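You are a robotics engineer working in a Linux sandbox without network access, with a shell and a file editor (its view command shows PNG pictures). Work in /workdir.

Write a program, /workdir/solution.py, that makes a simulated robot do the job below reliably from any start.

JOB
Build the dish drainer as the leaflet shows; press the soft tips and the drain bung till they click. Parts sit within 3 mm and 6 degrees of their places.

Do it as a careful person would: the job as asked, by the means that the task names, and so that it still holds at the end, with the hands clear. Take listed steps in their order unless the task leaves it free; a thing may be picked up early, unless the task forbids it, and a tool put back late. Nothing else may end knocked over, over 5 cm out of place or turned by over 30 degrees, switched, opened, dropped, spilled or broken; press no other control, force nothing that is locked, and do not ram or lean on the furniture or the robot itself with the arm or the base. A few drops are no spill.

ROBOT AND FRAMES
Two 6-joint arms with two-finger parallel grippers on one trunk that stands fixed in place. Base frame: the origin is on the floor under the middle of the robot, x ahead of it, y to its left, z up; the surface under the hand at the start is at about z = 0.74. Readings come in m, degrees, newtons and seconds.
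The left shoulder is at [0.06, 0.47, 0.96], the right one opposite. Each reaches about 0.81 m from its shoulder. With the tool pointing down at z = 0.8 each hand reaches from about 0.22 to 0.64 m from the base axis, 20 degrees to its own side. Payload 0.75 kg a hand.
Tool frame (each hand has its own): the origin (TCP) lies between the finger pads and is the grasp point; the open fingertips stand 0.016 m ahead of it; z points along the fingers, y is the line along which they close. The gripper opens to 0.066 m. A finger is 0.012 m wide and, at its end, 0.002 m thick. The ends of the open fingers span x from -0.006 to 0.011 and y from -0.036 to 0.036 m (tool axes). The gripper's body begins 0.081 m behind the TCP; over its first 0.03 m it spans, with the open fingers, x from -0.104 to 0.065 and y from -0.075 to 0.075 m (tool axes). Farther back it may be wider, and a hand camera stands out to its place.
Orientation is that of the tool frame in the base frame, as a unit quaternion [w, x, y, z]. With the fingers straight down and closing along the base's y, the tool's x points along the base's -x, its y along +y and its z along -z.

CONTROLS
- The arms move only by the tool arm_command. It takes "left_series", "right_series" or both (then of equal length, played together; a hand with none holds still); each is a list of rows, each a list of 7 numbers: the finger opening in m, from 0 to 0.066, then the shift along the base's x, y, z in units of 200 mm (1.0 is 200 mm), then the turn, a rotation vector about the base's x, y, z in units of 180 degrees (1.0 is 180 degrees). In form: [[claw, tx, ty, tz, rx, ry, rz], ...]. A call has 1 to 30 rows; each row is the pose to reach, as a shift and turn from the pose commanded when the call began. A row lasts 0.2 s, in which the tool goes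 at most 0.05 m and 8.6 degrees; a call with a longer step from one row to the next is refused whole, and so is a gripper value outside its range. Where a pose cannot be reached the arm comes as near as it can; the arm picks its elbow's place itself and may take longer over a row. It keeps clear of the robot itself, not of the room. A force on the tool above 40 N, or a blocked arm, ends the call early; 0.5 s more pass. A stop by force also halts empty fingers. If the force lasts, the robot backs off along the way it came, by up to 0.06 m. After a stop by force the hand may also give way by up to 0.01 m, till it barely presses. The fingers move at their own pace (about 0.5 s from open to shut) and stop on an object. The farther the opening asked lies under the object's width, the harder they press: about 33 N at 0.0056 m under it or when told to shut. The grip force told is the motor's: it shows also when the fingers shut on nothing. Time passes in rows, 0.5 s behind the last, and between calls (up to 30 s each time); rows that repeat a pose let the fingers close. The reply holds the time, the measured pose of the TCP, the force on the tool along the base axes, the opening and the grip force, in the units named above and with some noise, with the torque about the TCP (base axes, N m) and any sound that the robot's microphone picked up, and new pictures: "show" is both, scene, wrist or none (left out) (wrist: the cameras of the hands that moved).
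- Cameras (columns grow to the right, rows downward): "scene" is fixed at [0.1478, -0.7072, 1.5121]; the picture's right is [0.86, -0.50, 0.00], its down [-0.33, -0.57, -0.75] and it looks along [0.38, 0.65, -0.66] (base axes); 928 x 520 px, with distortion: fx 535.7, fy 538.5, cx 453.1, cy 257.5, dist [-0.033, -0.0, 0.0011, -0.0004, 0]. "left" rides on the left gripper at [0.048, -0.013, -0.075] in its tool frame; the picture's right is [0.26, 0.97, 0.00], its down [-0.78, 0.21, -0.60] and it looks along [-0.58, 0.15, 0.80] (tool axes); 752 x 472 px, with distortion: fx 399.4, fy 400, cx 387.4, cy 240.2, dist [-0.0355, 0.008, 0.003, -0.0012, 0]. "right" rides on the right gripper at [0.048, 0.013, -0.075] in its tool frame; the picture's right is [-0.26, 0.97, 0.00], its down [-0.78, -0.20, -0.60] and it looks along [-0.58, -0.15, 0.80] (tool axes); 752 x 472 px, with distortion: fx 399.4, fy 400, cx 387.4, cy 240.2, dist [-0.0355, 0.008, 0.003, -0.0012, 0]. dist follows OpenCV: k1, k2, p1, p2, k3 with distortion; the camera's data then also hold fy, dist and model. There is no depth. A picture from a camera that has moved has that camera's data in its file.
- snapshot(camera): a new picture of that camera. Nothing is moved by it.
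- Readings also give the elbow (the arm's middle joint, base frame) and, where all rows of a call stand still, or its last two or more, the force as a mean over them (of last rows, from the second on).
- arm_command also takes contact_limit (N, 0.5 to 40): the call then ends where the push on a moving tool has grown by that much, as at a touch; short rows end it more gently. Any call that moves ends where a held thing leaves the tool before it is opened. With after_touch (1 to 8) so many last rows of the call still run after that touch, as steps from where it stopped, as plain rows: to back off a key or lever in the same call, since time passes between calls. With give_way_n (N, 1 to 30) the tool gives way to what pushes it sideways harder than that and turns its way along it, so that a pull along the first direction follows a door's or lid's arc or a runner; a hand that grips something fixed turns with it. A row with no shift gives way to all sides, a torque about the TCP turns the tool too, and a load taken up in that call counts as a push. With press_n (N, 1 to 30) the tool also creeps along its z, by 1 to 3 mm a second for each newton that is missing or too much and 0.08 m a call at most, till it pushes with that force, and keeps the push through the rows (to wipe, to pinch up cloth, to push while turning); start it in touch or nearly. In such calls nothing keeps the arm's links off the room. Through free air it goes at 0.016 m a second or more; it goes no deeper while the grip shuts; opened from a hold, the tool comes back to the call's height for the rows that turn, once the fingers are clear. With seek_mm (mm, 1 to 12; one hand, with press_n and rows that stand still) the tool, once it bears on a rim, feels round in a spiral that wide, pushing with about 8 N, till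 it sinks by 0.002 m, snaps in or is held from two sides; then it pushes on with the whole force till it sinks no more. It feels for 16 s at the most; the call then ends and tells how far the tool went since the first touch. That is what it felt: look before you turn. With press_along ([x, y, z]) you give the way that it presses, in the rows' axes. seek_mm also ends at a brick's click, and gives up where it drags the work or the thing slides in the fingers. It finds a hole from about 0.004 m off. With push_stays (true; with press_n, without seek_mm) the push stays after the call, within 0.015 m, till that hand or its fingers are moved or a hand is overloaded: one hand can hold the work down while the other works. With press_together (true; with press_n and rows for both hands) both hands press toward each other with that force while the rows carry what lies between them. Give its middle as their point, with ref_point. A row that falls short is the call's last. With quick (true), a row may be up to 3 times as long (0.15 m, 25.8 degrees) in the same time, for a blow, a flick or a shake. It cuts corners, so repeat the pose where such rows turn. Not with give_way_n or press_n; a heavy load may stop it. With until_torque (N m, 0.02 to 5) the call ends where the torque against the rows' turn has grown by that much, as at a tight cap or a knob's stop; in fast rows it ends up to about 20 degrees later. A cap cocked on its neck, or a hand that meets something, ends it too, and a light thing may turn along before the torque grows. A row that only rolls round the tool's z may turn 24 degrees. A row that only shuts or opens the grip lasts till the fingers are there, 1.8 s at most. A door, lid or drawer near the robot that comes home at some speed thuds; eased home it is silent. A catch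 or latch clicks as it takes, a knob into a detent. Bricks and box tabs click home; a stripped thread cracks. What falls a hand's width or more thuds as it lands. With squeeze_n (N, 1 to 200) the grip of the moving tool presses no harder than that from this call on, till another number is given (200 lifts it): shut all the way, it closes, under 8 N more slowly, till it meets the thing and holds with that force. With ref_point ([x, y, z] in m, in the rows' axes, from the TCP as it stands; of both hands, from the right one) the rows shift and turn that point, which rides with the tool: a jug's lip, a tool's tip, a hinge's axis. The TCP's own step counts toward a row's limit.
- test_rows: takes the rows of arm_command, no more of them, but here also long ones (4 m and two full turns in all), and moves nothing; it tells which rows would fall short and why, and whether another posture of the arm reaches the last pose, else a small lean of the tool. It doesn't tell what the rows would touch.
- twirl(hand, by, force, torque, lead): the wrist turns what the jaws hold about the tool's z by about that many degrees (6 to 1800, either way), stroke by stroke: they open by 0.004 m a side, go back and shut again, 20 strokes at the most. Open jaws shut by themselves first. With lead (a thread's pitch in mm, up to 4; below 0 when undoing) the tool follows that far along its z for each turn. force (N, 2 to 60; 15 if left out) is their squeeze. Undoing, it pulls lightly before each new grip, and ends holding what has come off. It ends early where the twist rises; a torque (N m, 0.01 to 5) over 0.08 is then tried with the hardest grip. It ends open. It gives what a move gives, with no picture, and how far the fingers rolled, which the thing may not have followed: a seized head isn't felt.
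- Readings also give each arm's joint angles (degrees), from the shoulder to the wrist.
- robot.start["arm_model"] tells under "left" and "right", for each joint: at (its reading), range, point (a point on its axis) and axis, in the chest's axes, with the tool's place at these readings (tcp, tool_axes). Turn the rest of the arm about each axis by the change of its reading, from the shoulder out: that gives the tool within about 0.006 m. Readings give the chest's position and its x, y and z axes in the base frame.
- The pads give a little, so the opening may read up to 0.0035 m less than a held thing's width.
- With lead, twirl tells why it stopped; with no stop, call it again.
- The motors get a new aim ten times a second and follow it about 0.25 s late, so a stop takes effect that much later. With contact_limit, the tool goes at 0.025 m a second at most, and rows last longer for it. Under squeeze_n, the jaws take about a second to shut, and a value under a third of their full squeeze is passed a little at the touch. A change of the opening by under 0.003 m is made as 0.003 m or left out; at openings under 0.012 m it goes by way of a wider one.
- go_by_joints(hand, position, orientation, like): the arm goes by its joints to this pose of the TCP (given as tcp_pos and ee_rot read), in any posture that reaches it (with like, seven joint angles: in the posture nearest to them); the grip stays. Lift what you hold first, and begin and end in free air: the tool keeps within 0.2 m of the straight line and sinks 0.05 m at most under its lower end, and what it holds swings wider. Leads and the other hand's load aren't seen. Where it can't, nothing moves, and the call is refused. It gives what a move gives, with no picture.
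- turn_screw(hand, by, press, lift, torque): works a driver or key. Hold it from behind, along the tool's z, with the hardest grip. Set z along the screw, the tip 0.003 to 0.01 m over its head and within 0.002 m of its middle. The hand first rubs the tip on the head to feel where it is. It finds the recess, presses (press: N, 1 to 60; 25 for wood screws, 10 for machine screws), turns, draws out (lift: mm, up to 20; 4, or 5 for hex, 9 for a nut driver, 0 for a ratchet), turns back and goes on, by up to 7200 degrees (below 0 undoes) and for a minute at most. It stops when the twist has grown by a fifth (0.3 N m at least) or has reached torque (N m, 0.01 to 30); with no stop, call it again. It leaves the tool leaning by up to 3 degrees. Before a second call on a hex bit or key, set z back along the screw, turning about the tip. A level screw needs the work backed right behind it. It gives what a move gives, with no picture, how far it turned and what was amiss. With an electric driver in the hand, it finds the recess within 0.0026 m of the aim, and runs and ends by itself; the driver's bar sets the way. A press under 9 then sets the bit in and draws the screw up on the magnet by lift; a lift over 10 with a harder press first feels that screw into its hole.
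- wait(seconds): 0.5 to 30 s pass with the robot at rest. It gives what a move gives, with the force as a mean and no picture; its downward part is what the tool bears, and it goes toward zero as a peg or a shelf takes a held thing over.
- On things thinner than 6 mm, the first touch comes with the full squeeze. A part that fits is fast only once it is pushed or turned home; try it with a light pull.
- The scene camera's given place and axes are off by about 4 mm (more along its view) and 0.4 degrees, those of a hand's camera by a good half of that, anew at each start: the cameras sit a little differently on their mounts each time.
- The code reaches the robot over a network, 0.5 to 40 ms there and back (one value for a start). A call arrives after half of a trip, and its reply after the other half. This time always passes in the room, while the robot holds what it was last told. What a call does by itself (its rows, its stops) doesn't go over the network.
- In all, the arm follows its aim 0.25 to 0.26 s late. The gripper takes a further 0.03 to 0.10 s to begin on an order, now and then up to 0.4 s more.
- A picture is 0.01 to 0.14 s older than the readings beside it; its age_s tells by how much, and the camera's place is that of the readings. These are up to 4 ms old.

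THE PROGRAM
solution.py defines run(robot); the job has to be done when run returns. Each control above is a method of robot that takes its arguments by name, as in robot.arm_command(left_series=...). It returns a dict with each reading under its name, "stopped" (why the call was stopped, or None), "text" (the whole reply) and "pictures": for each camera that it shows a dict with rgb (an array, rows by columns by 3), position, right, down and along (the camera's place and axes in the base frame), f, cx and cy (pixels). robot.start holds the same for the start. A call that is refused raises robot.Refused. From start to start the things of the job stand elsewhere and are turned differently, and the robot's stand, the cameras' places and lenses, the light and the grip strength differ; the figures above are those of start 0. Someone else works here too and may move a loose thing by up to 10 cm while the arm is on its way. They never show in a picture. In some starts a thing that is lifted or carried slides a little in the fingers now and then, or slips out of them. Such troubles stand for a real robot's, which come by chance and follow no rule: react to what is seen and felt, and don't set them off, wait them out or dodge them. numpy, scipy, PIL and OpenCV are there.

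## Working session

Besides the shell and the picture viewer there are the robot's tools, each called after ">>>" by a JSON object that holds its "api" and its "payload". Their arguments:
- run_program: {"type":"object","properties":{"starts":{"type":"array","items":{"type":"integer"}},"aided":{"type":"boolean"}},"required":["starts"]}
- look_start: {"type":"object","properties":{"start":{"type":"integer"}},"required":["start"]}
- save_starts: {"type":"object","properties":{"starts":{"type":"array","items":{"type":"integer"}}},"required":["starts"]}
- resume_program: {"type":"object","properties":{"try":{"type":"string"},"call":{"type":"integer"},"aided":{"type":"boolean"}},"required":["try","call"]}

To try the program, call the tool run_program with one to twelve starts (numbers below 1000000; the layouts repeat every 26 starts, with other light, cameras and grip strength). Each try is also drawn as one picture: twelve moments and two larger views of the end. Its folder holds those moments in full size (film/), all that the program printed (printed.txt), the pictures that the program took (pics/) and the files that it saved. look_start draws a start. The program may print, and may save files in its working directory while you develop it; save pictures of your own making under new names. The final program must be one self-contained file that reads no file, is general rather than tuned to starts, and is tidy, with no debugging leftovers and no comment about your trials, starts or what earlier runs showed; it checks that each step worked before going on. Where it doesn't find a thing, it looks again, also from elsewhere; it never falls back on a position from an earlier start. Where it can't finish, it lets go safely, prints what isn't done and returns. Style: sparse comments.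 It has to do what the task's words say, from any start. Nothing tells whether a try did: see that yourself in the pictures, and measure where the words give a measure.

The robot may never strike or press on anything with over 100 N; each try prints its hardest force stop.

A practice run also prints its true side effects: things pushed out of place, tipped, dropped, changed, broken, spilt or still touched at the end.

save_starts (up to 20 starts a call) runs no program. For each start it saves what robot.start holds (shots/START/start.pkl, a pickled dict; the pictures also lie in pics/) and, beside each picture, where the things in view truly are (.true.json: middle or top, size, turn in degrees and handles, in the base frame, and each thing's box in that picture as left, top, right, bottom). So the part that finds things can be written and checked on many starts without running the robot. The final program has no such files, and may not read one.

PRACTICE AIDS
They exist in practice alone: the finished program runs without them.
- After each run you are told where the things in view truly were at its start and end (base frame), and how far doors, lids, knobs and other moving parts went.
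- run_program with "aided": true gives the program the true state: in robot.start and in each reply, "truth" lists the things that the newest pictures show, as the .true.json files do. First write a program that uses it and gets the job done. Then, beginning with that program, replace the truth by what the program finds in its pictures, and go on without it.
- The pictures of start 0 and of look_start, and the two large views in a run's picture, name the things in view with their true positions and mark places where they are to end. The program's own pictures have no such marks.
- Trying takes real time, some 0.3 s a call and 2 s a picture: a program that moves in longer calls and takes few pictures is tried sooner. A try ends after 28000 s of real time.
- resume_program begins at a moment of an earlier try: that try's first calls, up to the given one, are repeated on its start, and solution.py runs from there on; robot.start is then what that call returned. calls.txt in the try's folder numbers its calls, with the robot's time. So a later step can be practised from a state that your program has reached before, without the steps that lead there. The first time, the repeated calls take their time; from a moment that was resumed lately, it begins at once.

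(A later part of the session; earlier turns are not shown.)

```bash
cd /workdir && cat src/g_plan.py; cat src/x_dev.py
```

```text
# ---------------------------------------------------------------- choosing grasps

LEAD, SHORT, LIFT, CHANGE, STRETCH = .045, .03, .042, 2., -1.1 * DEG
NOBODY = np.zeros((0, 8, 3))


class Seat:
    """Where one of the parts goes, how deep it goes in, by how many degrees it can lean there and whether it clicks.
    With a base, the place rides on the part in that seat."""

    def __init__(self, name, parts, place, depth, lean, clicks=False, base=None):
        self.name, self.parts, self.place, self.depth, self.clicks, self.base = name, parts, place, depth, clicks, base
        self.info = spread([.0012, .0012, .0006], np.array([lean, lean, 4]) * DEG)

    @property
    def part(self):
        return next((part for part in self.parts if part.seat is self), None)

    @property
    def T(self):
        return (self.base.part.T if self.base.part else self.base.T) @ pose(self.place) if self.base else pose(self.place)

    def home(self, part):
        return min(self.T @ part.shape.spins, key=lambda T: norm(T - part.T))

    def steady(self, part):
        """Draws what is known of the part's pose toward what the seat allows."""
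        part.info = part.info + self.info
        part.T = nudged(part.T, np.linalg.solve(part.info, self.info @ offset(self.home(part), part.T)))


def strain(Q):
    return 4 * DEG / (leeway(Q) + 2 * DEG) + (13 * DEG / Q[..., 4]) ** 3 + .06 * (np.abs(Q[..., 3]) + np.abs(Q[..., 5]))


class Plan:
    """Ways to get a part into a seat, by setting it down or passing it on where one grasp will not do."""

    def __init__(self, room, part, seat=None):
        self.room, self.part, self.seat, self.shape, self.lays = room, part, seat, part.shape, None
        self.ahead = seat and {arm: self.table(arm, seat.T[None], seat.depth + .02)[0][0] for arm in room.arms}

    def rate(self, arm, H, widths, lift, lead=LEAD, without=(), held=False, approach=backed, bend=.5 * DEG):
        """The cost of handling the part with the hand at the poses H. A grasp that is yet to be made needs some room to spare."""
        widths, cost = np.broadcast_to(widths, H.shape[:-2]), np.full(H.shape[:-2], np.inf)
        spare, bend = (-.001, -DEG) if held else (.0012, bend)
        tips = H[..., 2, 3] + .015 * H[..., 2, 2] - (widths + PLAY) / 2 * np.abs(H[..., 2, 1])
        at = np.nonzero((H[..., 2, 2] < .3) & (tips > ground(H[..., :3, 3]) - .002))
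        Q = arm.solve(np.stack([H[at], approach(H[at], lead), raised(H[at], lift)]))
        good = (leeway(Q) > bend).all(0) & (np.abs(Q[1:] - Q[0]) < .7).all((0, 2))
        for width in np.unique(widths[at][good]):
            own, least = np.nonzero(good & (widths[at] == width))[0], .03
            for stage, more in zip(Q, (0, .001, .001)):
                if len(own):
                    least = np.minimum(least, self.room.clearance(arm, stage[own], min(width + PLAY, WIDE), [self.part, *without], False, NOBODY) - more)
                    own, least = own[least > spare], least[least > spare]
            cost[tuple(a[own] for a in at)] = .003 / (np.maximum(least, 0) + .001) - 2000 * np.minimum(least, 0) + strain(Q[:, own]).max(0)
        return cost

    def table(self, arm, poses, lift, held=False):
        """For each pose of the part and each grasp, or the one that it is held with: the cost of handling it there, and the best spin."""
        shape = self.shape
        grasps, widths, costs = (inverse(arm.grip)[None], np.array([arm.grip_width]), 0) if held else (shape.grasps, shape.widths, shape.costs)
        cost = self.rate(arm, poses[:, None, None] @ (shape.spins[None] @ grasps[:, None]), widths[:, None], lift, held=held)
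        return cost.min(2) + costs, cost.argmin(2)

    def free_spots(self):
        x, y = grid(np.arange(-.25, -.13, .015), np.arange(-.4, .4, .02))
        B = np.vstack([self.room.fixed, self.room.things(self.part)])
        room = np.minimum(cKDTree(B[:, :2]).query(np.c_[x, y])[0], BOARD_LOW[0] - x + .015) - self.shape.size
        middle = np.mean([arm.base[1, 3] for arm in self.room.arms])
        best = {np.argmin(np.abs(y - middle - side) + np.abs(x + .19) + 6 * np.maximum(.06 - room, 0)) for side in (0, -.17, .17)}
        return np.c_[x, y, 0 * x][[i for i in best if room[i] > .02]]

    def widen(self):
        """Allows for one more change of grasp."""
        shape, arms = self.shape, self.room.arms
        if shape.lays:
            if self.lays is None:
                turned = np.concatenate([shape.yaws(rest, 20 * DEG) for rest in shape.rests[:shape.lays]])
                self.lays = shape.set_down((pose(self.free_spots())[:, None] @ turned).reshape(-1, 4, 4))
                self.at_lays = {arm: self.table(arm, self.lays, LIFT)[0] for arm in arms}
            self.from_lays = np.min([(self.at_lays[arm] + self.ahead[arm]).min(1) for arm in arms], 0) + CHANGE + .3 * (self.lays[:, 2, 2] < .9)
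            further = {arm: (self.at_lays[arm] + self.from_lays[:, None]).min(0, initial=np.inf) for arm in arms}
        else:
            P = shape.grasps[:, :3, 3] + shape.grasps[:, :3, 2] * .008
            apart = norm(P[:, None] - P[None], axis=2)
            crowding = np.where(apart > .029, .03 / np.maximum(apart, .01), np.inf)
            further = {arm: (crowding + self.ahead[self.room.other(arm)]).min(1) + CHANGE for arm in arms}
        self.before, self.ahead = self.ahead, {arm: np.minimum(self.ahead[arm], further[arm]) for arm in arms}

    def pick(self):
        """The arm, grasp and width with which to take the part, or None."""
        shape, arms = self.shape, self.room.arms
        tables = [self.table(arm, self.part.T[None], LIFT) for arm in arms]
        here, spins = np.array([t[0][0] for t in tables]), np.array([t[1][0] for t in tables])
        total = here + [self.ahead[arm] for arm in arms]
        for changes in range(2):
            if total.min() < 4.5 + 3.5 * changes:
                break
            self.widen()
            hoped = here + [self.ahead[arm] for arm in arms]
            if shape.lays:
                total = hoped
            for a, k in zip(*np.unravel_index(hoped.argsort(None)[:14], hoped.shape)):
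                if hoped[a, k] < total.min():
                    total[a, k] = min(total[a, k], here[a, k] + self.passing(arms[a], inverse(shape.grasps[k]), shape.widths[k])[0] - .5)
        a, k = np.unravel_index(total.argmin(), total.shape)
        self.cost = total[a, k]
        return (arms[a], shape.spins[spins[a, k]] @ shape.grasps[k], shape.widths[k]) if total[a, k] < np.inf else None

    def pinching(self, arm, count=150000):
        """Hand poses, drawn at random, in which this arm can pinch the part; their widths and what speaks against each."""
        shape, T, dice = self.shape, self.part.T, self.room.dice
        away = self.part.middle - arm.base[:3, 3]
        bearing, tilt = np.arctan2(away[1], away[0]) + dice.normal(0, 35 * DEG, count), dice.uniform(5, 80, count) * DEG
        pointing = np.c_[np.sin(tilt) * np.cos(bearing), np.sin(tilt) * np.sin(bearing), -np.cos(tilt)]
        level = unit(np.cross(EZ, pointing)) * dice.choice([1, -1], (count, 1))
        best = dice.choice(shape.flats, count) @ T[:3, :3].T if len(shape.flats) else level
        slant = 1 if len(shape.flats) else 2
        R = axes(pointing, best) @ rot_z(dice.normal(0, 7 * DEG * slant, count))
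        skew, reach, k = angle(R[..., 1], best) / slant, dice.integers(4, size=count), dice.integers(len(shape.pinches), size=count)
        depth, up = np.array([(.0095, 0), (.013, 0), (.013, .003), (.015, .003)])[reach].T
        H = pose(moved(T, shape.pinches)[k] + np.outer(up, EZ) - R[..., 0] * .003 - R[..., 2] * depth[:, None], R)
        kept = np.nonzero(skew < 18 * DEG)[0]
        kept = kept[leeway(arm.solve(H[kept])) > STRETCH][:8000]
        widths = np.minimum(np.ceil(np.ptp(R[kept, :, 1] @ T[:3, :3] @ shape.hull.T, axis=1) / .004 - .2) * .004, .052)
        return H[kept], widths, 20 * widths + (6 * skew + .5 * reach ** 1.5 + .5 * k / len(shape.pinches))[kept]

    def fetch(self, without=()):
        """A makeshift grasp with which to move the part to a free spot: the arm, grasp, width and the part's new pose, or None."""
        shape, T, options = self.shape, self.part.T, []
        self.cost = np.inf
        for arm in (arm for arm in self.room.arms if not arm.held and len(shape.pinches)):
            H, widths, cost = self.pinching(arm)
            cost += self.rate(arm, H, widths, LIFT, SHORT, without, approach=shape.approach, bend=STRETCH)
            options += [(cost[i], arm, H[i], widths[i]) for i in np.nonzero(cost < np.inf)[0]]
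        spots, ways = self.free_spots(), np.array([0, .01, .02, .04])
        for cost, arm, H, width in sorted(options, key=lambda option: option[0])[:400]:
            if shape.fits(inverse(T) @ np.concatenate([backed(H, ways), shape.approach(H, ways)]), min(width + PLAY, WIDE), .0015):
                place = self.place_for(arm, inverse(T) @ H, width, spots)
                if place is not None:
                    self.cost = cost
                    return arm, inverse(T) @ H, width, place
        return None

    def place_for(self, arm, grasp, width, spots, rests=None):
        """A pose at one of the spots in which this grasp can set the part down, or None. Without rests it stays tilted as it is."""
        rests = [pose(-self.part.middle) @ self.part.T] if rests is None else rests
        turned = (pose(R=rot_z(np.arange(0, 360, 15) * DEG))[:, None] @ rests).reshape(-1, 4, 4)
        poses = self.shape.set_down((pose(spots)[:, None] @ turned).reshape(-1, 4, 4))
        for height in (0, .004, .012) if arm.held else (0,):
            cost = self.rate(arm, raised(poses, height) @ grasp, width, LIFT, SHORT, held=bool(arm.held))
            if (cost < np.inf).any():
                return raised(poses[cost.argmin()], height)
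        return None

    def onward(self, arm):
        """What to do with the part in this hand: ('seat', pose), ('lay', pose), ('pass', how) or None."""
        cost, spin = self.table(arm, self.seat.T[None], self.seat.depth + .02, True)
        best = cost[0, 0], ('seat', self.seat.T @ self.shape.spins[spin[0, 0]])
        for changes in range(2):
            if best[0] < 3.5 + 3.5 * changes:
                break
            self.widen()
            if self.shape.lays and not len(self.lays):
                break
            if self.shape.lays:
                cost, spin = self.table(arm, self.lays, LIFT, True)
                i = (cost[:, 0] + self.from_lays).argmin()
                other = cost[i, 0] + self.from_lays[i], ('lay', self.lays[i] @ self.shape.spins[spin[i, 0]])
            else:
                other = self.passing(arm, arm.grip, arm.grip_width)
            best = min(best, other, key=lambda option: option[0])
        self.cost = best[0]
        return best[1] if best[0] < np.inf else None

    def passing(self, giver, grip, width, after=None):
        """Cost of a handover, with the giver's joint angles and the taker's grasp and width. after: what each grasp costs the taker later."""
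        room, shape, taker = self.room, self.shape, self.room.other(giver)
        after = self.before[taker] if after is None else after
        k, s = grid(np.nonzero((after < np.inf) & (shape.widths == shape.widths[0]))[0], np.arange(0, len(shape.spins), 1 + len(shape.spins) // 20))
        G = shape.spins[s] @ shape.grasps[k]
        meeting = grip @ G
        (giving, given), (taking, taken) = gripper(width + PLAY), gripper(shape.widths[0] + PLAY)
        clear = np.minimum(gap(giving, moved(meeting, taken)).min(1), gap(taking, moved(inverse(meeting), given)).min(1))
        cost = after[k] + CHANGE + np.where(clear > .005, .01 / np.maximum(clear, .001), np.inf)
        middle = np.mean([arm.base[:3, 3] for arm in room.arms], 0)
        bearing, tilt, roll = grid(np.arange(-120, 121, 20) * DEG, np.arange(0, 106, 15) * DEG, np.arange(0, 360, 20) * DEG)
        places = middle + np.c_[tuple(grid((.32, .42), (-.08, 0, .08), (.03,)))]
        H = pose(places[:, None], rot_z(bearing) @ rot_y(np.pi - tilt) @ rot_z(roll)).reshape(-1, 4, 4)
        H = H[(leeway(giver.solve(np.stack([H, backed(H, LEAD)]))) > 4 * DEG).all(0)]
        own, options = giver.solve(H), []
        for i in np.argsort(cost)[:min(16, (cost < np.inf).sum())]:
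            Q = taker.solve(np.stack([H @ meeting[i], backed(H @ meeting[i], LEAD + .01)]))
            total = np.where((leeway(Q) > 4 * DEG).all(0), cost[i] + np.abs(strain(Q)).max(0) + strain(own), np.inf)
            options += [(total[j], i, own[j], Q[:, j]) for j in np.argsort(total)[:3] if total[j] < np.inf]
        for total, i, q, Q in sorted(options, key=lambda option: option[0])[:20]:
            if room.clearance(giver, q[None], width + PLAY, other=NOBODY)[0] > .02 and \
                    room.clearance(taker, Q, shape.widths[0] + PLAY, [self.part], other=giver.solids(q, width), berth=0).min() > .005:
                return total, ('pass', (q, G[i], shape.widths[0]))
        return np.inf, None


import pickle, time, traceback, os
cv2.setNumThreads(1)
np.set_printoptions(precision=2, suppress=True, linewidth=220, legacy='1.25')
LOG = open('log.txt', 'w')
DUMP = open('dump.pkl', 'wb')
CALLS = open('replies.pkl', 'wb')
class Rec:
    n, t = 0, 0.
    def __init__(self, robot):
        self.robot, self.start, self.Refused = robot, robot.start, robot.Refused
        self.save('start', {}, robot.start)
    def save(self, name, kw, r):
        r = dict(r); r['pictures'] = {k: {a: b for a, b in v.items() if a != 'rgb'} for k, v in r.get('pictures', {}).items()}
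        pickle.dump((name, kw, r), CALLS); CALLS.flush()
    def __getattr__(self, name):
        def call(**kw):
            r = getattr(self.robot, name)(**kw)
            Rec.n += 1; Rec.t = r.get('time', Rec.t); Rec.last = r
            self.save(name, kw, r)
            if r['stopped'] or r.get('heard'): note('!!', (r['stopped'] or '')[:90], r.get('heard'))
            return r
        return call
def note(*words):
    print('%d %.0f|' % (Rec.n, Rec.t), *words, file=LOG, flush=True)
def record(job, pic):
    name = [k for k in Rec.last['pictures']][0]
    pickle.dump(dict(n=Rec.n, name=name, T=pic.T, data={a: b for a, b in Rec.last['pictures'][name].items() if a != 'rgb'}, hands={a.name: a.hand() for a in job.arms},
                     solids={a.name: a.solids() for a in job.arms}, leaflet=job.room.leaflet, parts=[(p.shape.name, p.T) for p in job.room.parts],
                     held={a.name: job.room.parts.index(a.held) for a in job.arms if a.held}), DUMP); DUMP.flush()
def START(): return int(os.getcwd().split('start')[-1].split('_')[0])
TRACE = open('trace.pkl', 'wb')
STATES = open('states.pkl', 'wb')
def trace(*things): pickle.dump((Rec.n,) + things, TRACE); TRACE.flush()
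def state(job):
    parts = job.room.parts
    pickle.dump(dict(n=Rec.n, kit=job.kit, leaflet=job.room.leaflet, parts=[(p.shape.name, p.T, p.seat and p.seat.name) for p in parts],
                     arms=[dict({k: getattr(a, k) for k in 'base zero mount q width opening grip grip_width'.split()}, held=a.held and parts.index(a.held)) for a in job.arms]), STATES); STATES.flush()
```

```bash
cd /workdir && cat src/h_look.py
```

```text
# ---------------------------------------------------------------- looking

def tinted(pic, shape, P):
    """Whether the picture shows the part's colour at these points."""
    kind, least = shape.tint
    layer = pic.layer(kind)
    return pic.sample(layer, pic.project(P)[None])[0] > np.median(layer[::8, ::8]) + least


def hints(pics, shape, count):
    """Places where the pictures show the part's colour and nothing known, the likeliest first."""
    cell = min(shape.core / 2, .005)
    xs, ys = np.arange(1.5 * shape.size - .345, .3, cell), np.arange(shape.size - .6, .6 - shape.size, cell)
    P = np.c_[tuple(grid(xs, ys, [0]))]
    P[:, 2] = ground(P) + 1.6 * shape.core
    votes, looks = np.zeros(len(P)), np.full(len(P), .4)
    for pic in pics:
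        bare = np.nonzero(pic.open_at(pic.project(P), np.where(pic.local(P)[:, 2] > .05, 8, 0)))[0]
        for piece in np.array_split(bare, len(bare) // 30000 + 1) if len(bare) else []:
            votes[piece] += tinted(pic, shape, P[piece])
        looks[bare] += 1
    score = cv2.GaussianBlur((votes / looks).reshape(len(xs), -1), (0, 0), .6 * shape.core / cell).ravel()
    out = []
    while len(out) < count and score.max() > .2:
        out.append(P[score.argmax()])
        score[norm(P - out[-1], axis=1) < shape.size + shape.core] = 0
    return out


def nearest_pictures(pics, place, count):
    return sorted((pic for pic in pics if pic.shows(place + np.outer([0, .01], EZ), 8).any()), key=lambda pic: norm(pic.eye - place))[:count]


def examine(pics, shape, place, radius):
    """Fits of the part as it may rest near this place, the best first."""
    step = max(.002, radius / 8)
    turning = np.clip(2.2 * step / shape.size, 10 * DEG, 30 * DEG)
    prior = spread([.01, .01, .002], np.array([7, 7, 20]) * DEG)
    fits = []
    for rest in shape.rests:
        starts = search(pics, shape, pose(place) @ shape.yaws(rest, turning), disc(radius, step), 3)
        fits += [Fit(pics, shape.edges, T, prior) for T in starts]
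        if shape.core > .01 and max(fit.share for fit in fits) < .7 and rest is shape.rests[0]:
            tipped = np.concatenate([pose(place, turn(o * a * DEG)) @ shape.yaws(rest, 15 * DEG) for o in SIDES for a in (10, 20)])
            fits += [Fit(pics, shape.edges, T, spread(.01, 7 * DEG)) for T in search(pics, shape, tipped, disc(radius, step), 5)]
        if shape.core > .01 and max(fit.share for fit in fits) > .7:
            break
    return sorted(fits, key=lambda fit: fit.missed - fit.support)


def refit(pics, shape, T, prior, shifts, turns=(np.zeros(3),), pivot=None, enough=.72):
    """Fits a part that should be at T; where that fits badly, these shifts and turns are searched as well."""
    fit = Fit(pics, shape.edges, T, prior)
    if fit.share < enough:
        pivot = moved(T, shape.middle) if pivot is None else pivot
        poses = [pose(pivot, turn(v)) @ pose(-pivot) @ T for v in turns]
        for start in search(pics, shape, poses, shifts, 3, False):
            other = Fit(pics, shape.edges, start, prior)
            if other.support - other.missed > fit.support - fit.missed + .15 * (fit.support + fit.missed):
                fit = other
    return fit


class Scout:
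    """Moves the arms about, takes pictures and keeps track of where things are."""

    def __init__(self, robot):
        self.robot, self.pictures = robot, []
        self.arms = [Arm(robot, 'left'), Arm(robot, 'right')]
        scene = Picture(robot.start['pictures']['scene'])
        self.kit = find_kit(scene)
        if self.kit is None:
            self.settle_in(pose((.5, 0, TABLE)))
            scene = Picture(robot.snapshot(camera='scene')['pictures']['scene'])
            self.kit = find_kit(scene)
        if self.kit is None:
            raise Trouble('the tray is not to be seen')
        self.settle_in(self.kit)

    def settle_in(self, kit):
        self.room = Room(self.arms, kit, np.array(self.robot.start['pictures']['scene']['position']))
        for arm in self.arms:
            arm.place(kit)
            arm.fit_fingers(Picture(self.robot.start['pictures'][arm.name]))
        self.stand_aside()

    def stand_aside(self):
        for arm in self.arms:
            if norm(arm.q - arm.aside) > .1:
                self.travel(arm, arm.aside)

    def travel(self, arm, q, berth=.012, asking=2, **options):
        """Goes to the joint angles q. The other arm is asked to make way, and may ask this one in its turn."""
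        room, other = self.room, self.room.other(arm)
        if not arm.synced:
            arm.sync()
        opening = arm.width if arm.held else arm.opening
        ask = (asking == 1 if other.held else asking > 0) and norm(other.q - other.park) > .2
        blocked = ask and room.clearance(arm, q[None], opening)[0] < min(.014, room.clearance(arm, q[None], opening, other=NOBODY)[0])
        path, pace = None if blocked else room.path(arm, q, opening, berth=berth), 1.
        if path is None and ask:
            self.travel(other, other.park, asking=asking - 1)
            path = room.path(arm, q, opening, berth=berth)
        if path is None:
            path = room.path(arm, q, opening, scatter=25, berth=berth)
        if path is None:
            path, pace = room.path(arm, q, opening, .005, 25, berth=0), .5
        if path is None:
            raise Trouble(f'the {arm.name} arm finds no free way')
        note('  travel', arm.name, len(path), pace, q / DEG)  #D
        return arm.follow(path, pace, **options)

    def keep(self, pic):
        pic.hands = {arm: arm.hand() for arm in self.arms}
        for old in self.pictures[:-2]:
            old.layers.clear()
        self.pictures = self.pictures[-13:] + [pic]
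        record(self, pic)  #D
        return pic

    def overview(self):
        """A picture of the fixed camera, placed by the tray."""
        self.stand_aside()
        pic = Picture(self.robot.snapshot(camera='scene')['pictures']['scene']).seen_from(self.kit)
        pic.cover(np.concatenate([arm.solids() for arm in self.arms]))
        pic.hide(self.room.things())
        pic.T = fit_camera(pic, kit_edges(pic.eye), spread(.004, .3 * DEG), (6, 4, 3, 2)).T
        return self.keep(pic)

    def look(self, arm, q=None, opening=None):
        """Takes a picture with this arm's camera, at the joint angles q if given, and learns from it where the camera is."""
        if q is None:
            reply = arm.send([arm.aim], show='wrist') if opening in (None, arm.opening) else arm.open(opening, show='wrist')
        elif arm.held or arm.opening == WIDE:
            reply = self.travel(arm, q, show='wrist')
        else:
            self.travel(arm, q)
            reply = arm.open(WIDE, show='wrist')
        other = self.room.other(arm)
        other.read(reply)
        pic = Picture(reply['pictures'][arm.name])
        if len(arm.sightings) < 5 and arm.width > .06:
            arm.fit_fingers(pic)
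        pic.T, J = arm.camera(arm.q)
        pic.cover(np.concatenate([arm.solids()[:4], other.solids(), [self.room.leaflet]]))
        pic.hide(self.room.things())
        cov = 2 * J @ arm.cov @ J.T + np.linalg.inv(spread(.0004, .07 * DEG))
        E, prior = kit_edges(pic.eye), np.linalg.inv(cov)
        doubt = pic.f[0] * np.sqrt(np.trace(cov[3:, 3:]) / 3 + np.trace(cov[:3, :3]) / 3 / .25 ** 2)
        starts = [None]
        if doubt > 2.5:
            rolls = np.arange(-4, 5) * 1.5 * DEG if doubt > 10 else [0.]
            starts += [pic.T @ pose(R=turn([d[1] / 430, -d[0] / 430, 0]) @ rot_z(-roll))
                       for d, roll in search_picture(pic, E[pic.shows(E[:, :3])], int(min(66, 3.5 * doubt + 6)), rolls, 3)]
        fit = max((fit_camera(pic, E, prior, (7, 5, 3, 2) if doubt > 2.5 else (5, 3, 2), T) for T in starts), key=lambda fit: fit.support)
        note('  look', arm.name, 'doubt %.1f share %.2f support %.0f' % (doubt, fit.share, fit.support), offset(fit.T, pic.T) * UNITS)  #D
        if fit.share > .45 and fit.support > (20 if doubt < 5 else 60):
            arm.sightings.append((arm.q, fit.T, fit.info))
            arm.calibrate()
            pic.T = arm.camera(arm.q)[0]
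        return self.keep(pic)

    def viewpoint(self, arm, P, distance, pitch, unlike=(), without=(), other=None):
        """Joint angles from which the camera sees the points P well, from about this far and this steeply, and
        not along the directions in unlike."""
        room, middle = self.room, P.mean(0)
        other = room.other(arm).solids() if other is None else other
        bearing, steep, far = grid(np.arange(0, 360, 15) * DEG, np.array([15, 27, 40, 55, 70, 85]) * DEG, (1, 1.25, 1.6, 2.1))
        rays = np.c_[np.cos(steep) * np.cos(bearing), np.cos(steep) * np.sin(bearing), -np.sin(steep)]
        eyes = middle - rays * (distance * far)[:, None]
        R = axes(rays, np.cross(EZ, rays))[:, None] @ rot_z(np.arange(0, 360, 20) * DEG) @ rot_x(-.2)
        Q = arm.solve(pose(eyes[:, None], R) @ inverse(arm.mount))
        cost = np.where(leeway(Q) > 3 * DEG, np.abs(strain(Q)) + .15 * norm(Q - arm.q, axis=2), np.inf)
        own = 1.5 * np.log(far) + np.abs(steep - pitch * DEG) + sum(1.7 * np.abs(rays @ unit(way)) ** 2.5 for way in unlike)
        usable = np.nonzero(cost.min(1) < np.inf)[0]
        B, screens = np.vstack([room.fixed, room.things(*without)]), np.concatenate([other, [room.leaflet]])
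        for point in P:
            D, sight = B[:, :3] - point, eyes[usable] - point
            near = norm(D, axis=1) > B[:, 3] + .001
            along = unit(sight) @ D[near].T
            behind = ((along > 0) & (along * along > (D[near] ** 2).sum(1) - B[near, 3] ** 2)).any(1)
            own[usable] += 4 / len(P) * (behind | (struck(screens, point, sight, .001) < 1))
        cost += own[:, None]
        order = np.argsort(cost, None)[:min(900, (cost < np.inf).sum())]
        for piece in np.array_split(Q.reshape(-1, 6)[order], 15):
            clear = room.clearance(arm, piece, arm.width if arm.held else WIDE, other=other) > .016 if len(piece) else []
            if any(clear):
                return piece[np.argmax(clear)]
        return None

    def calibrate(self, arm):
        """Views of the tray from several sides show the arm's errors."""
        for bearing, tilt, roll in ((-45, 0, 0), (-10, 15, 40), (-80, 20, -50), (-50, 35, 70), (-45, 20, 0), (-20, 10, -30), (-60, 10, 20)):
            R = rot_z(bearing * arm.side * DEG) @ rot_y(np.pi - tilt * DEG) @ rot_z(roll * arm.side * DEG)
            sights = arm.mount[:3, 3] + np.outer(np.arange(.36 if not arm.sightings else .28, .46, .02), arm.mount[:3, :3] @ unit([0, -.15, 1]))
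            Q = arm.solve(pose(EZ * FLOOR - sights @ R.T, R))
            Q = Q[leeway(Q) > 0]
            Q = Q[self.room.clearance(arm, Q, WIDE, other=NOBODY) > .015] if len(Q) else Q
            if len(arm.sightings) < 4 and len(Q):
                self.look(arm, Q[0])
        if len(arm.sightings) < 3:
            raise Trouble(f'the {arm.name} camera cannot make out the tray')

    def sweep(self, arm, places, pitch=75, unlike=()):
        """Pictures from high up of these places."""
        pics = []
        for x, y in places:
            q = self.viewpoint(arm, np.array([[x, y, .02]]), .34, pitch, unlike, other=NOBODY)
            if q is not None:
                pics.append(self.look(arm, q))
        return pics

    def screen(self, pics, *without):
        B = np.vstack([self.room.fixed, self.room.things(*without)])
        for pic in pics:
            pic.hide(B)
        return pics

    def spot(self, part, pics):
        """Looks for a part in these pictures: where it was before, then by its colour or else round about."""
        shape, found = part.shape, []
        self.screen(pics, part)
        for T in part.former:
            seen = nearest_pictures(pics, moved(T, shape.middle), 3)
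            fit = Fit(seen, shape.edges, T, spread(.006, 8 * DEG))
            found += [fit] if fit.share > .6 and fit.support > 300 * shape.size else []
        near = [moved(T, shape.middle) + d for T in part.former[:1] for d in sorted(disc(.101, .05), key=norm)]
        for place in [] if found else hints(pics, shape, 5) if shape.tint else near:
            seen = nearest_pictures(pics, place, 3)
            fits = examine(seen, shape, place, max(.7 * shape.size, .008)) if seen else []
            fit = fits[0] if fits else None
            note('  spot', shape.name, place * 1e3, len(seen), fit and (moved(fit.T, shape.middle) * 1e3, fit.T[:3, 2], '%.2f %.0f' % (fit.share, fit.support)))  #D
            if fit and fit.share > .4 and fit.support > 300 * shape.size * (.4 if len(seen) < 2 else 1):
                found.append(fit)
                if fit.share > .6:
                    break
        if found:
            fit = max(found, key=lambda fit: fit.share)
            part.T, part.info, part.sure = fit.T, softened(np.linalg.inv(fit.cov), spread(.002, 5 * DEG)), False
        note('found', shape.name, None if part.T is None else (part.middle * 1e3, part.T[:3, 2]))  #D
        return bool(found)

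    def find(self, part, start=0):
        """Searches for a lost part in ever wider rounds, with the hands high up."""
        near = moved(part.former[0], part.shape.middle) if part.former else np.zeros(3)
        for arm in self.arms:
            if norm(arm.q - arm.park) > .1:
                self.travel(arm, arm.park)
        pics, self.room.wary = [], True
        try:
            for stage in range(start, 3):
                arm = self.watcher(near)
                if stage == 0:
                    pics += self.sweep(arm, [near[:2]], 85)
                    pics += self.sweep(arm, [near[:2]], 50, [pic.eye - near for pic in pics])
                else:
                    pics = pics[-4:] + [self.overview()]
                    for arm in [arm] if stage == 1 else [arm for arm in self.arms if not arm.held]:
                        places = near[:2] + SIDES[:, :2] * .1 if stage == 1 else np.c_[tuple(grid((-.24, .12), (.05, .27, .5)))] * [1, arm.side]
                        pics += self.sweep(arm, places, 60)
                        self.travel(arm, arm.park)
                if self.spot(part, pics):
                    return True
            return False
        finally:
            self.room.wary = False

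    def absent(self, part, pic):
        """Whether this picture shows that the part is not where it should be."""
        if norm(part.middle - pic.eye) > .4 or not pic.open_at(pic.project(part.middle), np.array(.016), 15):
            return False
        fit = refit(self.screen([pic], part), part.shape, part.T, spread(.003, 6 * DEG), disc(.006, .002), enough=.25)
        if fit.share < .4 and fit.missed > 3: note('  absent?', part.shape.name, '%.2f %.1f' % (fit.share, fit.missed))  #D
        return fit.share < .25 and fit.missed > 300 * part.shape.size + 2

    def watcher(self, place):
        """The free arm that is nearest to a place."""
        return min((arm for arm in self.arms if not arm.held), key=lambda arm: norm(arm.base[:2, 3] - place[:2]))

    def inspect(self, part):
        """Close views from different sides, till it is clear how the part lies."""
        shape, arm, pics = part.shape, self.watcher(part.middle), []
        for _ in range(4):
            P = moved(part.T, shape.solid[::len(shape.solid) // 6 + 1, :3])
            q = self.viewpoint(arm, P, .14 + 1.3 * shape.size, 55, [pic.eye - part.middle for pic in pics], [part], NOBODY)
            if q is None:
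                break
            pics.append(self.look(arm, q))
            if len(pics) < 2:
                continue
            fits = examine(self.screen(pics, part), shape, part.middle, .008 + .1 * shape.size)
            fits.insert(0, Fit(pics, shape.edges, part.T, spread(.01, 10 * DEG)))
            fit = max(fits, key=lambda fit: fit.support - fit.missed)
            rival = max([f.share for f in fits if angle(f.T[:3, 2], fit.T[:3, 2]) > .6], default=0)
            ribs = shape.ribs(pics, fit.T) if shape.name == 'teal cup' else 1
            note('  inspect', shape.name, moved(fit.T, shape.middle) * 1e3, fit.T[:3, 2], 'share %.2f rival %.2f' % (fit.share, rival), ribs)  #D
            part.T, part.info = fit.T @ pose(R=rot_z(np.pi / 2 * (ribs < 0))), softened(np.linalg.inv(fit.cov), spread(.0006, .7 * DEG))
            part.sure = fit.share > .45 and not self.absent(part, pics[-1])
            if not part.sure:
                break
            if fit.share > rival + .1 and abs(ribs) > .3:
                break
        return part.sure

    def confirm(self, part, pics):
        """Refines a part's pose by these pictures; False if they show that it is not there."""
        part.info = softened(part.info, spread(.0007, 1 * DEG))
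        if part.seat:
            part.seat.steady(part)
        fit = refit(self.screen(pics, part), part.shape, part.T, part.info, disc(.002 if part.seat else .008, .0015))
        note('  confirm', part.shape.name, 'share %.2f support %.0f' % (fit.share, fit.support), offset(fit.T, part.T) * UNITS)  #D
        if fit.share > .45:
            part.T, part.info = fit.T, softened(fit.info + part.info, spread(.0003, .3 * DEG))
        return fit.share > .45 or fit.missed < 6

    def measure(self, arm, pics):
        """The fit of the part in this hand, in the hand's frame."""
        shape = arm.held.shape.squeezed(arm.grip[1, :3], arm.width)
        own = [pic.seen_from(pic.hands[arm]) for pic in self.screen(pics, arm.held)]
        for far, step, turning in ((.014, .002, np.arange(-40, 41, 5)), (.03, .003, np.arange(-180, 180, 8))):
            fit = refit(own, shape, arm.grip, arm.grip_info, disc(far, step)[:, [0, 2, 1]], np.outer(turning * DEG, EY), EZ * .008)
            if fit.share > .45 or len(pics) < 2:
                break
        note('  measure', shape.name, len(pics), 'share %.2f support %.0f' % (fit.share, fit.support), offset(fit.T, arm.grip) * UNITS, np.sqrt(np.diag(fit.cov))[:3] * 1e3)  #D
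        return fit
```

```bash
cd /workdir && cat src/i_hands.py
```

```text
# ---------------------------------------------------------------- taking and putting

class Builder(Scout):
    """Takes parts, passes them on and puts them into their seats."""

    def take(self, arm, part, grasp, width, lead=LEAD, approach=backed):
        """Takes a part from where it rests, or from the other hand."""
        giver = self.room.other(arm) if self.room.other(arm).held is part else None
        opening = min(width + PLAY, WIDE)
        arm.opening = min(arm.opening, opening)
        self.travel(arm, arm.solve(approach(part.T @ grasp, lead)), .002 if giver else .012)
        pic = self.look(arm, opening=opening)
        if giver:
            giver.hold(self.measure(giver, [pic]))
        else:
            self.watch(pic, part)
        H = part.T @ grasp
        self.close_in(arm, H, approach)
        part.sure = False
        for squeeze in (7, 40):
            arm.open(0, squeeze_n=squeeze)
        note(' grasp', part.shape.name, arm.name, 'width %.1f' % (arm.width * 1e3), offset(arm.hand(), H) * UNITS)  #D
        if not least_width(width) < arm.width < width + .006:
            self.withdraw(arm, opening)
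            raise Trouble(f'the fingers missed the {part.shape.name}')
        seen, nominal = inverse(arm.hand()) @ part.T, inverse(grasp)
        pinch = pose(EZ * .008)
        slip = offset(seen @ inverse(nominal) @ pinch, pinch) * [1, 0, 1, 0, 1, 0]
        arm.held, arm.grip_width, arm.grip = part, width, nudged(pinch, slip) @ inverse(pinch) @ nominal
        arm.doubt_grip()
        if giver:
            giver.held = None
            self.withdraw(giver, giver.grip_width + PLAY)
        else:
            part.former, part.seat = [part.T], None
            arm.slide(raised(arm.hand(), .006), .1, False)
            for height in LIFT + np.arange(3) * .03:
                arm.slide(raised(H, height), .25)
                if self.room.clearance(arm, arm.q[None], arm.width, other=NOBODY)[0] > -.002:
                    break
        self.check_grip(arm)

    def close_in(self, arm, H, approach=backed):
        arm.slide(approach(H, .018), .45)
        arm.settle(approach(H, .018), within=.0014, height=.4)
        arm.slide(H, .2)
        arm.settle(H, within=.0011, height=.8)

    def watch(self, pic, part):
        """Makes sure that the part to be taken and the loose things near it are still in their places."""
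        if not self.confirm(part, [pic]):
            part.sure = False
            raise Trouble(f'the {part.shape.name} is not where it was')
        for other in self.room.parts:
            if other is not part and other.shape.lays and not other.seat and other.T is not None and self.absent(other, pic):
                other.lose()
                raise Trouble(f'the {other.shape.name} is not where it was')

    def check_grip(self, arm):
        if arm.width < least_width(arm.grip_width):
            raise Trouble(f'the {arm.held.shape.name} slipped out of the fingers')

    def withdraw(self, arm, opening):
        arm.open(opening)
        arm.open(opening)
        way = next((way for way in (LEAD, SHORT, .015) if leeway(arm.solve(backed(arm.hand(), way))) > -2 * DEG), 0)
        arm.slide(backed(arm.hand(), way), .35, False)

    def let_go(self, arm):
        part = arm.held
        arm.ease()
        arm.held, part.info, part.sure = None, spread(.0015, 3 * DEG), False
        self.withdraw(arm, arm.grip_width + PLAY)

    def observe(self, arm, unlike):
        """A picture of the part in this hand, taken from the side with the other hand's camera."""
        part, watcher, H = arm.held, self.room.other(arm), arm.hand()
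        low = part.shape.solid[np.argsort(part.shape.solid[:, 2])[:len(part.shape.solid) * 2 // 3 + 1], :3]
        P = moved(part.T, np.vstack([low[::len(low) // 5 + 1], part.shape.hull[np.argsort(part.shape.hull[:, 2])[:8:3]]]))
        moving = np.concatenate([arm.solids(q) for q in (arm.solve(raised(H, -.03)), arm.q) if leeway(q) > -9 * DEG])
        q = self.viewpoint(watcher, P, .125 + .9 * part.shape.size, 27, [np.cross(EZ, H[:3, 1])] + unlike, [part], moving)
        return [] if q is None else [self.look(watcher, q)]

    def gauge(self, arm, within, unlike=()):
        """Pictures of the part in this hand from both cameras, till it is known so well where its lower end is."""
        self.check_grip(arm)
        part, pics = arm.held, [self.look(arm)]
        for _ in range(3):
            pics += self.observe(arm, list(unlike) + [pic.eye - part.middle for pic in pics[1:]])
            fit = self.measure(arm, pics)
            level = arm.hand()[:2, :3]
            if fit.share > .55 and np.linalg.eigvalsh(level @ fit.cov[:3, :3] @ level.T).max() < within ** 2:
                break
        if not arm.hold(fit):
            raise Trouble(f'the {part.shape.name} is not to be made out in the fingers')
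        return pics

    def lay(self, arm, T, blind=False):
        """Sets the part down in order to take it in another way."""
        part = arm.held
        self.travel(arm, arm.solve(raised(T @ inverse(arm.grip), LIFT)))
        self.check_grip(arm)
        if not blind:
            arm.hold(self.measure(arm, [self.look(arm)]))
            if not self.still_good(arm, T, .01, -.003):
                return
        H = T @ inverse(arm.grip)
        arm.slide(raised(H, .008), .35)
        arm.settle(raised(H, .006), within=.002, height=.5)
        for level in (-.001, -.003, -.006):
            arm.slide(raised(H, level), .08, False)
            if arm.hand()[2, 3] < H[2, 3] + .001:
                break
        note(' lay', part.shape.name, arm.name, offset(arm.hand(), H) * UNITS)  #D
        self.let_go(arm)
        part.T, part.info = part.shape.set_down(pose(part.T[:3, 3], T[:3, :3])), spread([.002, .002, .0005], np.array([2, 2, 5]) * DEG)
        part.former, part.sure = [part.T], not blind and part.shape.core < .01

    def still_good(self, arm, T, lift, spare=-.0015):
        """Whether the hand, gripping as it does, can take its part to the pose T from so far above."""
        Q = arm.solve(raised(T @ inverse(arm.grip), np.array([0, lift])))
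        return (leeway(Q) > -2 * DEG).all() and np.abs(Q - arm.q).max() < .8 and \
            self.room.clearance(arm, Q[:1], min(arm.grip_width + PLAY, WIDE), loaded=False, other=NOBODY)[0] > spare

    def height(self, arm, seat):
        return (inverse(seat.T) @ arm.hand() @ arm.grip)[2, 3]

    def insert(self, arm, seat, T):
        """Puts the part into its seat, turned as in T. False if it sits in the fingers otherwise than was planned for."""
        part, spin, views, aside = arm.held, inverse(seat.T) @ T, [], np.zeros(3)

        def hand_at(height):
            return seat.T @ pose(aside + EZ * height) @ spin @ inverse(arm.grip)

        self.travel(arm, arm.solve(hand_at(seat.depth + .02)))
        for attempt in range(6):
            for _ in range(3):
                before = part.T
                pics = self.gauge(arm, .00035, views[-1:])
                if seat.base and not self.confirm(seat.base.part, pics) and not self.is_home(seat.base.part, seat.base):
                    seat.base.part.sure, seat.base.part.seat = False, None
                    raise Trouble(f'{seat.base.name} is not in its place any more')
                if not self.still_good(arm, seat.T @ spin, seat.depth + .015):
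                    return False
                if norm(moved(part.T, part.shape.hull) - moved(before, part.shape.hull), axis=1).max() < .005:
                    break
                self.travel(arm, arm.solve(hand_at(seat.depth + .015)), .006)
            views.append(pics[-1].eye - part.middle)
            aside = rot_z(2.4 * attempt) @ EX * .0012 * (attempt > 1)
            arm.slide(hand_at(seat.depth + .006))
            arm.settle(hand_at(seat.depth + .004), arm.grip[:3, 3], .0007, .15)
            arm.clicked = False
            if self.sink(arm, seat, hand_at) and (seat.clicks or self.bottomed(arm, seat) or self.sink(arm, seat, hand_at) and self.bottomed(arm, seat)):
                self.let_go(arm)
                return True
            arm.ease()
            arm.slide(raised(arm.hand(), max(seat.depth + .012 - self.height(arm, seat), .005)), .15, False)
            arm.doubt_grip()
        raise Trouble(f'the {part.shape.name} does not go in')

    def sink(self, arm, seat, hand_at):
        """Lowers the part into its seat and leans on it as far as it resists. False if it stays on the rim or sticks."""
        height, lead = self.height(arm, seat), 0
        for _ in range(30):
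            force = 5.5 if height > seat.depth - .002 else 23 if seat.clicks else 11 if height > .003 else 3
            step = .003 + .3 * max(min(seat.depth - height, height), 0)
            most = max(force * arm.softness() - .003, 0)
            lead = min(lead, most)
            reply = arm.lean(hand_at(height - step - min(lead, .002)), max(lead - .002, 0) / arm.softness())
            before, height = height, self.height(arm, seat)
            note(' sink', 'step %.1f force %.1f height %.1f' % (step * 1e3, (lead + .003) / arm.softness(), height * 1e3), (inverse(seat.T) @ arm.hand() @ arm.grip)[:2, 3] * 1e3, arm.width)  #D
            self.check_grip(arm)
            if arm.clicked or reply['stopped'] or height < (-.005 if seat.clicks else .001) or lead == most and height > before - .0008:
                break
            lead = 1.3 * max(lead + step + height - before, 0)
        return arm.clicked if seat.clicks else height < seat.depth / 3

    def bottomed(self, arm, seat):
        """Whether the part, which may have slid in the fingers, is seen to be down in its seat."""
        arm.ease()
        arm.doubt_grip()
        seen = arm.hold(self.measure(arm, [self.look(self.room.other(arm)), self.look(arm)]))
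        off = moved(inverse(seat.T) @ arm.held.T, EZ * seat.depth) - EZ * seat.depth
        note(' bottomed', seen, off * 1e3)  #D
        return not seen or off[2] < seat.depth / 3 and norm(off[:2]) < .0055

    def straighten(self, arm, hoop, opening=.028):
        """A hoop that leans in its sockets is brought upright by nearly shutting the fingers round it."""
        shape, seat = hoop.shape, hoop.seat
        poses = seat.T @ (shape.spins[:, None] @ shape.grasps[shape.costs < 1]).reshape(-1, 4, 4)
        cost = Plan(self.room, hoop).rate(arm, poses, opening - PLAY, LIFT) + norm(poses - arm.hand(), axis=(1, 2))
        for _ in range(3):
            if angle(hoop.T[:3, 2], EZ) < 1.5 * DEG or cost.min() == np.inf:
                return
            note('STRAIGHTEN', angle(hoop.T[:3, 2], EZ) / DEG)  #D
            H, arm.opening = poses[cost.argmin()], opening
            self.travel(arm, arm.solve(backed(H, LEAD)))
            self.close_in(arm, H)
            arm.open(2 * shape.WIRE + .002)
            arm.open(2 * shape.WIRE + .002)
            self.withdraw(arm, opening)
            self.is_home(hoop, seat, [self.look(self.room.other(arm)), self.look(arm)])

    def check(self, part, seat, pics):
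        """Measures a part at its seat; False if the pictures show that it is not home."""
        home, prior = seat.home(part), spread([.0015, .0015, .004], 2.5 * DEG)
        heights, tilts = np.arange(0, min(seat.depth, .03) + .003, .0015), np.vstack([np.zeros(3), SIDES * 3 * DEG])
        fit = refit(self.screen(pics, part), part.shape, home, prior, np.outer(heights, EZ), tilts, home[:3, 3])
        off = offset(fit.T, home) * [1, 1, 1, 1, 1, len(part.shape.spins) < 24]
        note(' check', seat.name, 'share %.2f support %.0f' % (fit.share, fit.support), off * UNITS, np.sqrt(np.diag(fit.cov))[:3] * 1e3)  #D
        if fit.share < .45:
            return fit.missed < 6
        part.T, part.info = fit.T, softened(fit.info + prior, spread(.0004, .4 * DEG))
        off = np.maximum(np.where(np.arange(6) == 2, off, np.abs(off)) - np.sqrt(np.diag(fit.cov)), 0) / (1 + seat.clicks)
        if off[2] > .0025 or norm(off[:2]) > .0025 or norm(off[3:]) > 5.5 * DEG:
            return False
        seat.steady(part)
        return True

    def is_home(self, part, seat, pics=None):
        """Checks a part in these pictures and, if they leave a doubt, in close views from two sides."""
        if pics and self.check(part, seat, pics):
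            return True
        arm, pics = self.watcher(part.middle), []
        for _ in range(2):
            P = moved(seat.T, part.shape.solid[::len(part.shape.solid) // 6 + 1, :3])
            q = self.viewpoint(arm, P, .14 + 1.3 * part.shape.size, 35, [pic.eye - P.mean(0) for pic in pics], [part],
                               None if self.room.other(arm).held else NOBODY)
            pics += [] if q is None else [self.look(arm, q)]
        return self.check(part, seat, pics)
```

```bash
cd /workdir && cat src/j_job.py
```

```text
# ---------------------------------------------------------------- the job

def under(P, height):
    return np.reshape(P, (-1, 3)).mean(0) * [1, 1, 0] + EZ * height


class Job(Builder):
    def __init__(self, robot):
        super().__init__(robot)
        peg, hoop, tip = Peg(), Hoop(), Tip()
        bung, teal, white, tips = Part(Bung()), Part(Cup(True)), Part(Cup(False)), [Part(tip) for _ in range(4)]
        pegs = [Part(peg, pose(under(holder, BOARD))) for holder in PEG_HOLDERS]
        hoops = [Part(hoop, pose(under(pair, BOARD))) for pair in HOOP_HOLDERS.reshape(-1, 2, 3)[::-1]]
        self.divider = Part(Divider(), pose(under(DIVIDER_HOLDER, BOARD)))
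        self.holder = Seat("the divider's holder", [self.divider], under(DIVIDER_HOLDER, BOARD), DIVIDER_HOLDER[2] - BOARD, 2)
        self.loose = [teal] + tips + [bung, white]
        self.room.parts = pegs + hoops + [self.divider] + self.loose
        for part in pegs + hoops + [self.divider]:
            part.info, part.sure = spread([.0007, .0007, .0003], 1 * DEG), True
        posts = [Seat(f'peg {k + 1}', pegs, under(PEG_SOCKETS[k], FLOOR), .0194, 1.5) for k in (1, 2, 0, 3)]
        cups = [Seat(f'the {name} cup', [cup], CUP_SEATS[name], .011, .2) for name, cup in (('white', white), ('teal', teal))]
        self.seats = [Seat('the drain bung', [bung], under(DRAIN, FLOOR + .0005), .0055, .5, True), *posts,
                      *(Seat(f'the tip on {post.name}', tips, EZ * .087, .013, 1, True, post) for post in posts),
                      *(Seat(f'hoop {k + 1}', hoops, under(HOOP_SOCKETS[2 * k:2 * k + 2], FLOOR - .0005), .016, 3) for k in range(5, -1, -1)),
                      *cups, Seat('the divider', [self.divider], EZ * .0035, .0815, 1, base=cups[1])]

    def survey(self):
        room = self.room
        scene = self.overview()
        card = find_leaflet([scene])
        if card.share > .4:
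            room.leaflet = moved(card.T, Leaflet().solid)
        scene.cover(np.concatenate([arm.solids() for arm in self.arms] + [[room.leaflet]]))
        pics = [scene]
        for arm in self.arms:
            self.calibrate(arm)
            pics += self.sweep(arm, np.array([(-.16, .12), (.1, .16), (.1, .4), (-.14, .4)]) * [1, arm.side])
            self.travel(arm, arm.park)
        for part in self.loose:
            self.spot(part, pics)
        room.wary = False
        for part in self.loose:
            if part.T is None:
                self.find(part, 2)

    def locate(self, part):
        for _ in range(3):
            if part.T is None and not self.find(part):
                break
            if part.sure or self.inspect(part):
                return
            part.lose()
        raise Trouble(f'the {part.shape.name} is not to be found')

    def make_way(self, part):
        """Fetches a part from behind the tray if what is built before its turn would make it hard to get at."""
        seat = next(seat for seat in self.seats if part in seat.parts and not seat.part)
        now, built = self.room.parts, [Part(s.parts[0].shape, s.T) for s in self.seats[:self.seats.index(seat)]]
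        self.room.parts = built + self.loose + [self.divider]
        plan = Plan(self.room, part, seat)
        later = 0 if plan.pick() and plan.cost < 9 else plan.cost if plan.fetch() else np.inf
        self.room.parts = now
        plan.fetch()
        note('AHEAD', part.shape.name, later, plan.cost)  #D
        if later < 3.5:
            part.handy = part.T
        elif plan.cost <= later + .5:
            self.bring(part)

    def holding(self, part):
        return next((arm for arm in self.arms if arm.held is part), None)

    def bring(self, part, failures=0, clear=True):
        """Moves a part that is hard to get at to a free spot, or else first what is in the way to it."""
        self.locate(part)
        plan = Plan(self.room, part)
        how, cost = plan.fetch(), plan.cost + 1.5 * failures
        others = [other for other in self.loose + [self.divider] if other is not part and other.T is not None and not other.seat
                  and norm(other.middle - part.middle) < .2]
        for other in sorted(others, key=lambda other: norm(other.middle - part.middle))[:3] if clear and cost > 7 else []:
            if plan.fetch([other]) and plan.cost + 3.5 < cost:
                note('CLEAR', other.shape.name, cost, plan.cost)  #D
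                return self.lift_divider() if other is self.divider else self.bring(other, clear=False)
        if how is None:
            raise Trouble(f'the {part.shape.name} cannot be taken')
        arm, grasp, width, place = how
        note('FETCH', part.shape.name, arm.name, '%.1f' % cost, arm.solve(part.T @ grasp) / DEG, inverse(grasp)[:3, 2], grasp[:3, 3] * 1e3, width)  #D
        self.take(arm, part, grasp, width, SHORT, part.shape.approach)
        self.lay(arm, place, True)

    def lift_divider(self):
        """Gets the divider into the right hand, so that the left one can reach past its holder."""
        (left, right), part = self.arms, self.divider
        for _ in range(5):
            if right.held:
                return self.travel(right, right.park)
            if not left.held:
                self.locate(part)
            plan = Plan(self.room, part, self.holder)
            how = plan.passing(left, left.grip, left.grip_width, part.shape.costs)[1] if left.held else plan.pick()
            if how and left.held:
                self.hand_over(left, *how[1])
            elif how:
                self.take(how[0], part, *how[1:])
        raise Trouble('the divider cannot be taken out of the way')

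    def build(self, part, seat, failures=0):
        """Takes the part to the seat, with as many changes of grasp as that needs."""
        for _ in range(14):
            arm = self.holding(part)
            if not arm and self.holding(self.divider):
                if failures < 5 and norm((part.former[0] if part.T is None else part.T)[:3, 3] - DIVIDER_HOLDER) < .2:
                    self.lift_divider()
                    self.bring(part, clear=False)
                self.build(self.divider, self.holder)
                self.divider.seat = None
                continue
            if not arm:
                self.empty_hands()
                self.locate(part)
                plan = Plan(self.room, part, seat)
                how = plan.pick()
                if how is None or plan.cost > 12 - failures and plan.fetch() and plan.cost < 4:
                    self.bring(part, failures)
                    continue
                note('PICK', part.shape.name, how[0].name, '%.1f' % plan.cost, how[0].solve(part.T @ how[1]) / DEG, inverse(how[1])[:3, 2], how[1][:3, 3] * 1e3)  #D
                self.take(how[0], part, *how[1:])
                continue
            plan, other = Plan(self.room, part, seat), self.room.other(arm)
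            kind, how = plan.onward(arm) or ('', None)
            note('NEXT', kind, '%.1f' % plan.cost)  #D
            if kind == 'lay':
                self.lay(arm, how)
            elif kind == 'pass':
                self.hand_over(arm, *how)
            elif kind != 'seat':
                self.put_away(arm)
            elif self.insert(arm, seat, how):
                if not self.is_home(part, seat, [self.look(other), self.look(arm)]):
                    raise Trouble(f'the {part.shape.name} is not home')
                part.seat = seat
                if isinstance(part.shape, Hoop):
                    self.straighten(arm, part)
                return
        raise Trouble(f'the {part.shape.name} does not get to its place')

    def hand_over(self, giver, q, grasp, width):
        part, taker = giver.held, self.room.other(giver)
        planned = giver.hand(q) @ giver.grip
        self.travel(giver, q)
        self.gauge(giver, .0008)
        if norm(offset(part.T, planned) / np.repeat([.006, 7 * DEG], 3)) < 1:
            self.take(taker, part, grasp, width)

    def put_away(self, arm):
        """Sets the held part down on a free spot, in one of its resting poses if the grip allows."""
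        plan, shape = Plan(self.room, arm.held), arm.held.shape
        for rests in (np.concatenate([rest @ shape.spins for rest in shape.rests]), None):
            place = plan.place_for(arm, inverse(arm.grip), arm.grip_width, plan.free_spots(), rests)
            if place is not None:
                return self.lay(arm, place, True)
        raise Trouble(f'there is no place for the {shape.name}')

    def empty_hands(self):
        for arm in self.arms:
            if arm.held:
                self.put_away(arm)

    def recover(self):
        """After a mishap: sees which hands still hold something and takes them clear of the work."""
        for arm in self.arms:
            arm.ease()
            if arm.held:
                arm.open(0)
                if arm.width < least_width(arm.grip_width):
                    arm.held.lose()
                    arm.held = None
                    arm.open(arm.grip_width + PLAY)
            ways = [raised(arm.hand(), np.linspace(0, .04, 5))] + [backed(arm.hand(), np.linspace(0, .04, 5))] * (not arm.held)
            ways = [Q for Q in map(arm.solve, ways) if (leeway(Q) > -3 * DEG).all()]
            room = [self.room.clearance(arm, Q, arm.width) for Q in ways]
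            if ways and room[0][0] < .004:
                arm.slide(arm.hand(ways[np.argmax([r.sum() for r in room])][-1]), .2, False)

    def attempt(self, action, *things):
        """Whether the action went through; if not, the hands are made ready for the next."""
        try:
            action(*things)
            return True
        except (Trouble, self.robot.Refused) as trouble:
            print('Trouble:', trouble)
            note('TROUBLE', trouble); state(self)  #D
        if action != self.recover:
            self.attempt(self.recover)
        return False

    def fill(self, seat, failures):
        spare = [part for part in seat.parts if not part.seat]
        held = [arm.held for arm in self.arms if arm.held in spare]
        for part in [part for part in self.loose if part.T is None and part.former][:2 * (failures < 4)]:
            self.attempt(self.locate, part)
        if held and failures % 4 == 3 and held[0].shape.lays:
            self.empty_hands()
        for part in self.loose if seat is not self.seats[0] and not failures else []:
            behind = part.T is not None and part.middle[0] > TRAY_HALF[0] and abs(part.middle[1]) < .3
            if behind and not part.seat and part not in spare and part.handy is not part.T and not any(arm.held for arm in self.arms):
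                self.attempt(self.make_way, part)
        self.build((held or spare[failures // 4 % len(spare):])[0], seat, failures)

    def review(self):
        """Looks the built parts over from all round; one that is not home counts as not built."""
        pics = []
        for arm in self.arms:
            for y in (.08, -.08):
                place = np.array([[0, y, .06]])
                q = self.viewpoint(arm, place, .26, 45, [pic.eye - place[0] for pic in pics[-1:]], other=NOBODY)
                pics += [] if q is None else [self.look(arm, q)]
            self.travel(arm, arm.park)
        for seat in self.seats:
            part = seat.part
            if part and not self.is_home(part, seat, pics):
                part.seat, part.sure = None, False

    def work(self):
        """Fills the seats in the leaflet's order; one that fails time and again is left for the next round."""
        self.survey()
        for tries in (7, 4, 2):
            failures = dict.fromkeys(self.seats, 0)
            while due := [seat for seat in self.seats if not seat.part and failures[seat] < tries and (not seat.base or seat.base.part)]:
                note('=====', due[0].name); state(self)  #D
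                self.attempt(self.fill, due[0], failures[due[0]])
                failures[due[0]] += 1
            self.attempt(self.empty_hands)
            self.attempt(self.review)
            if all(seat.part for seat in self.seats):
                break

    def finish(self):
        self.attempt(self.empty_hands)
        for arm in self.arms:
            self.attempt(self.travel, arm, arm.park)


def run(robot):
    robot = Rec(robot)  #D
    try:
        job = Job(robot)
    except (Trouble, robot.Refused) as trouble:
        print('Nothing is built:', trouble)
        return
    job.attempt(job.work)
    job.finish()
    undone = [seat.name for seat in job.seats if not seat.part]
    print('Not done: ' + ', '.join(undone) if undone else 'The dish drainer is built.')
    note('END', undone, 'cpu', time.process_time())  #D
```

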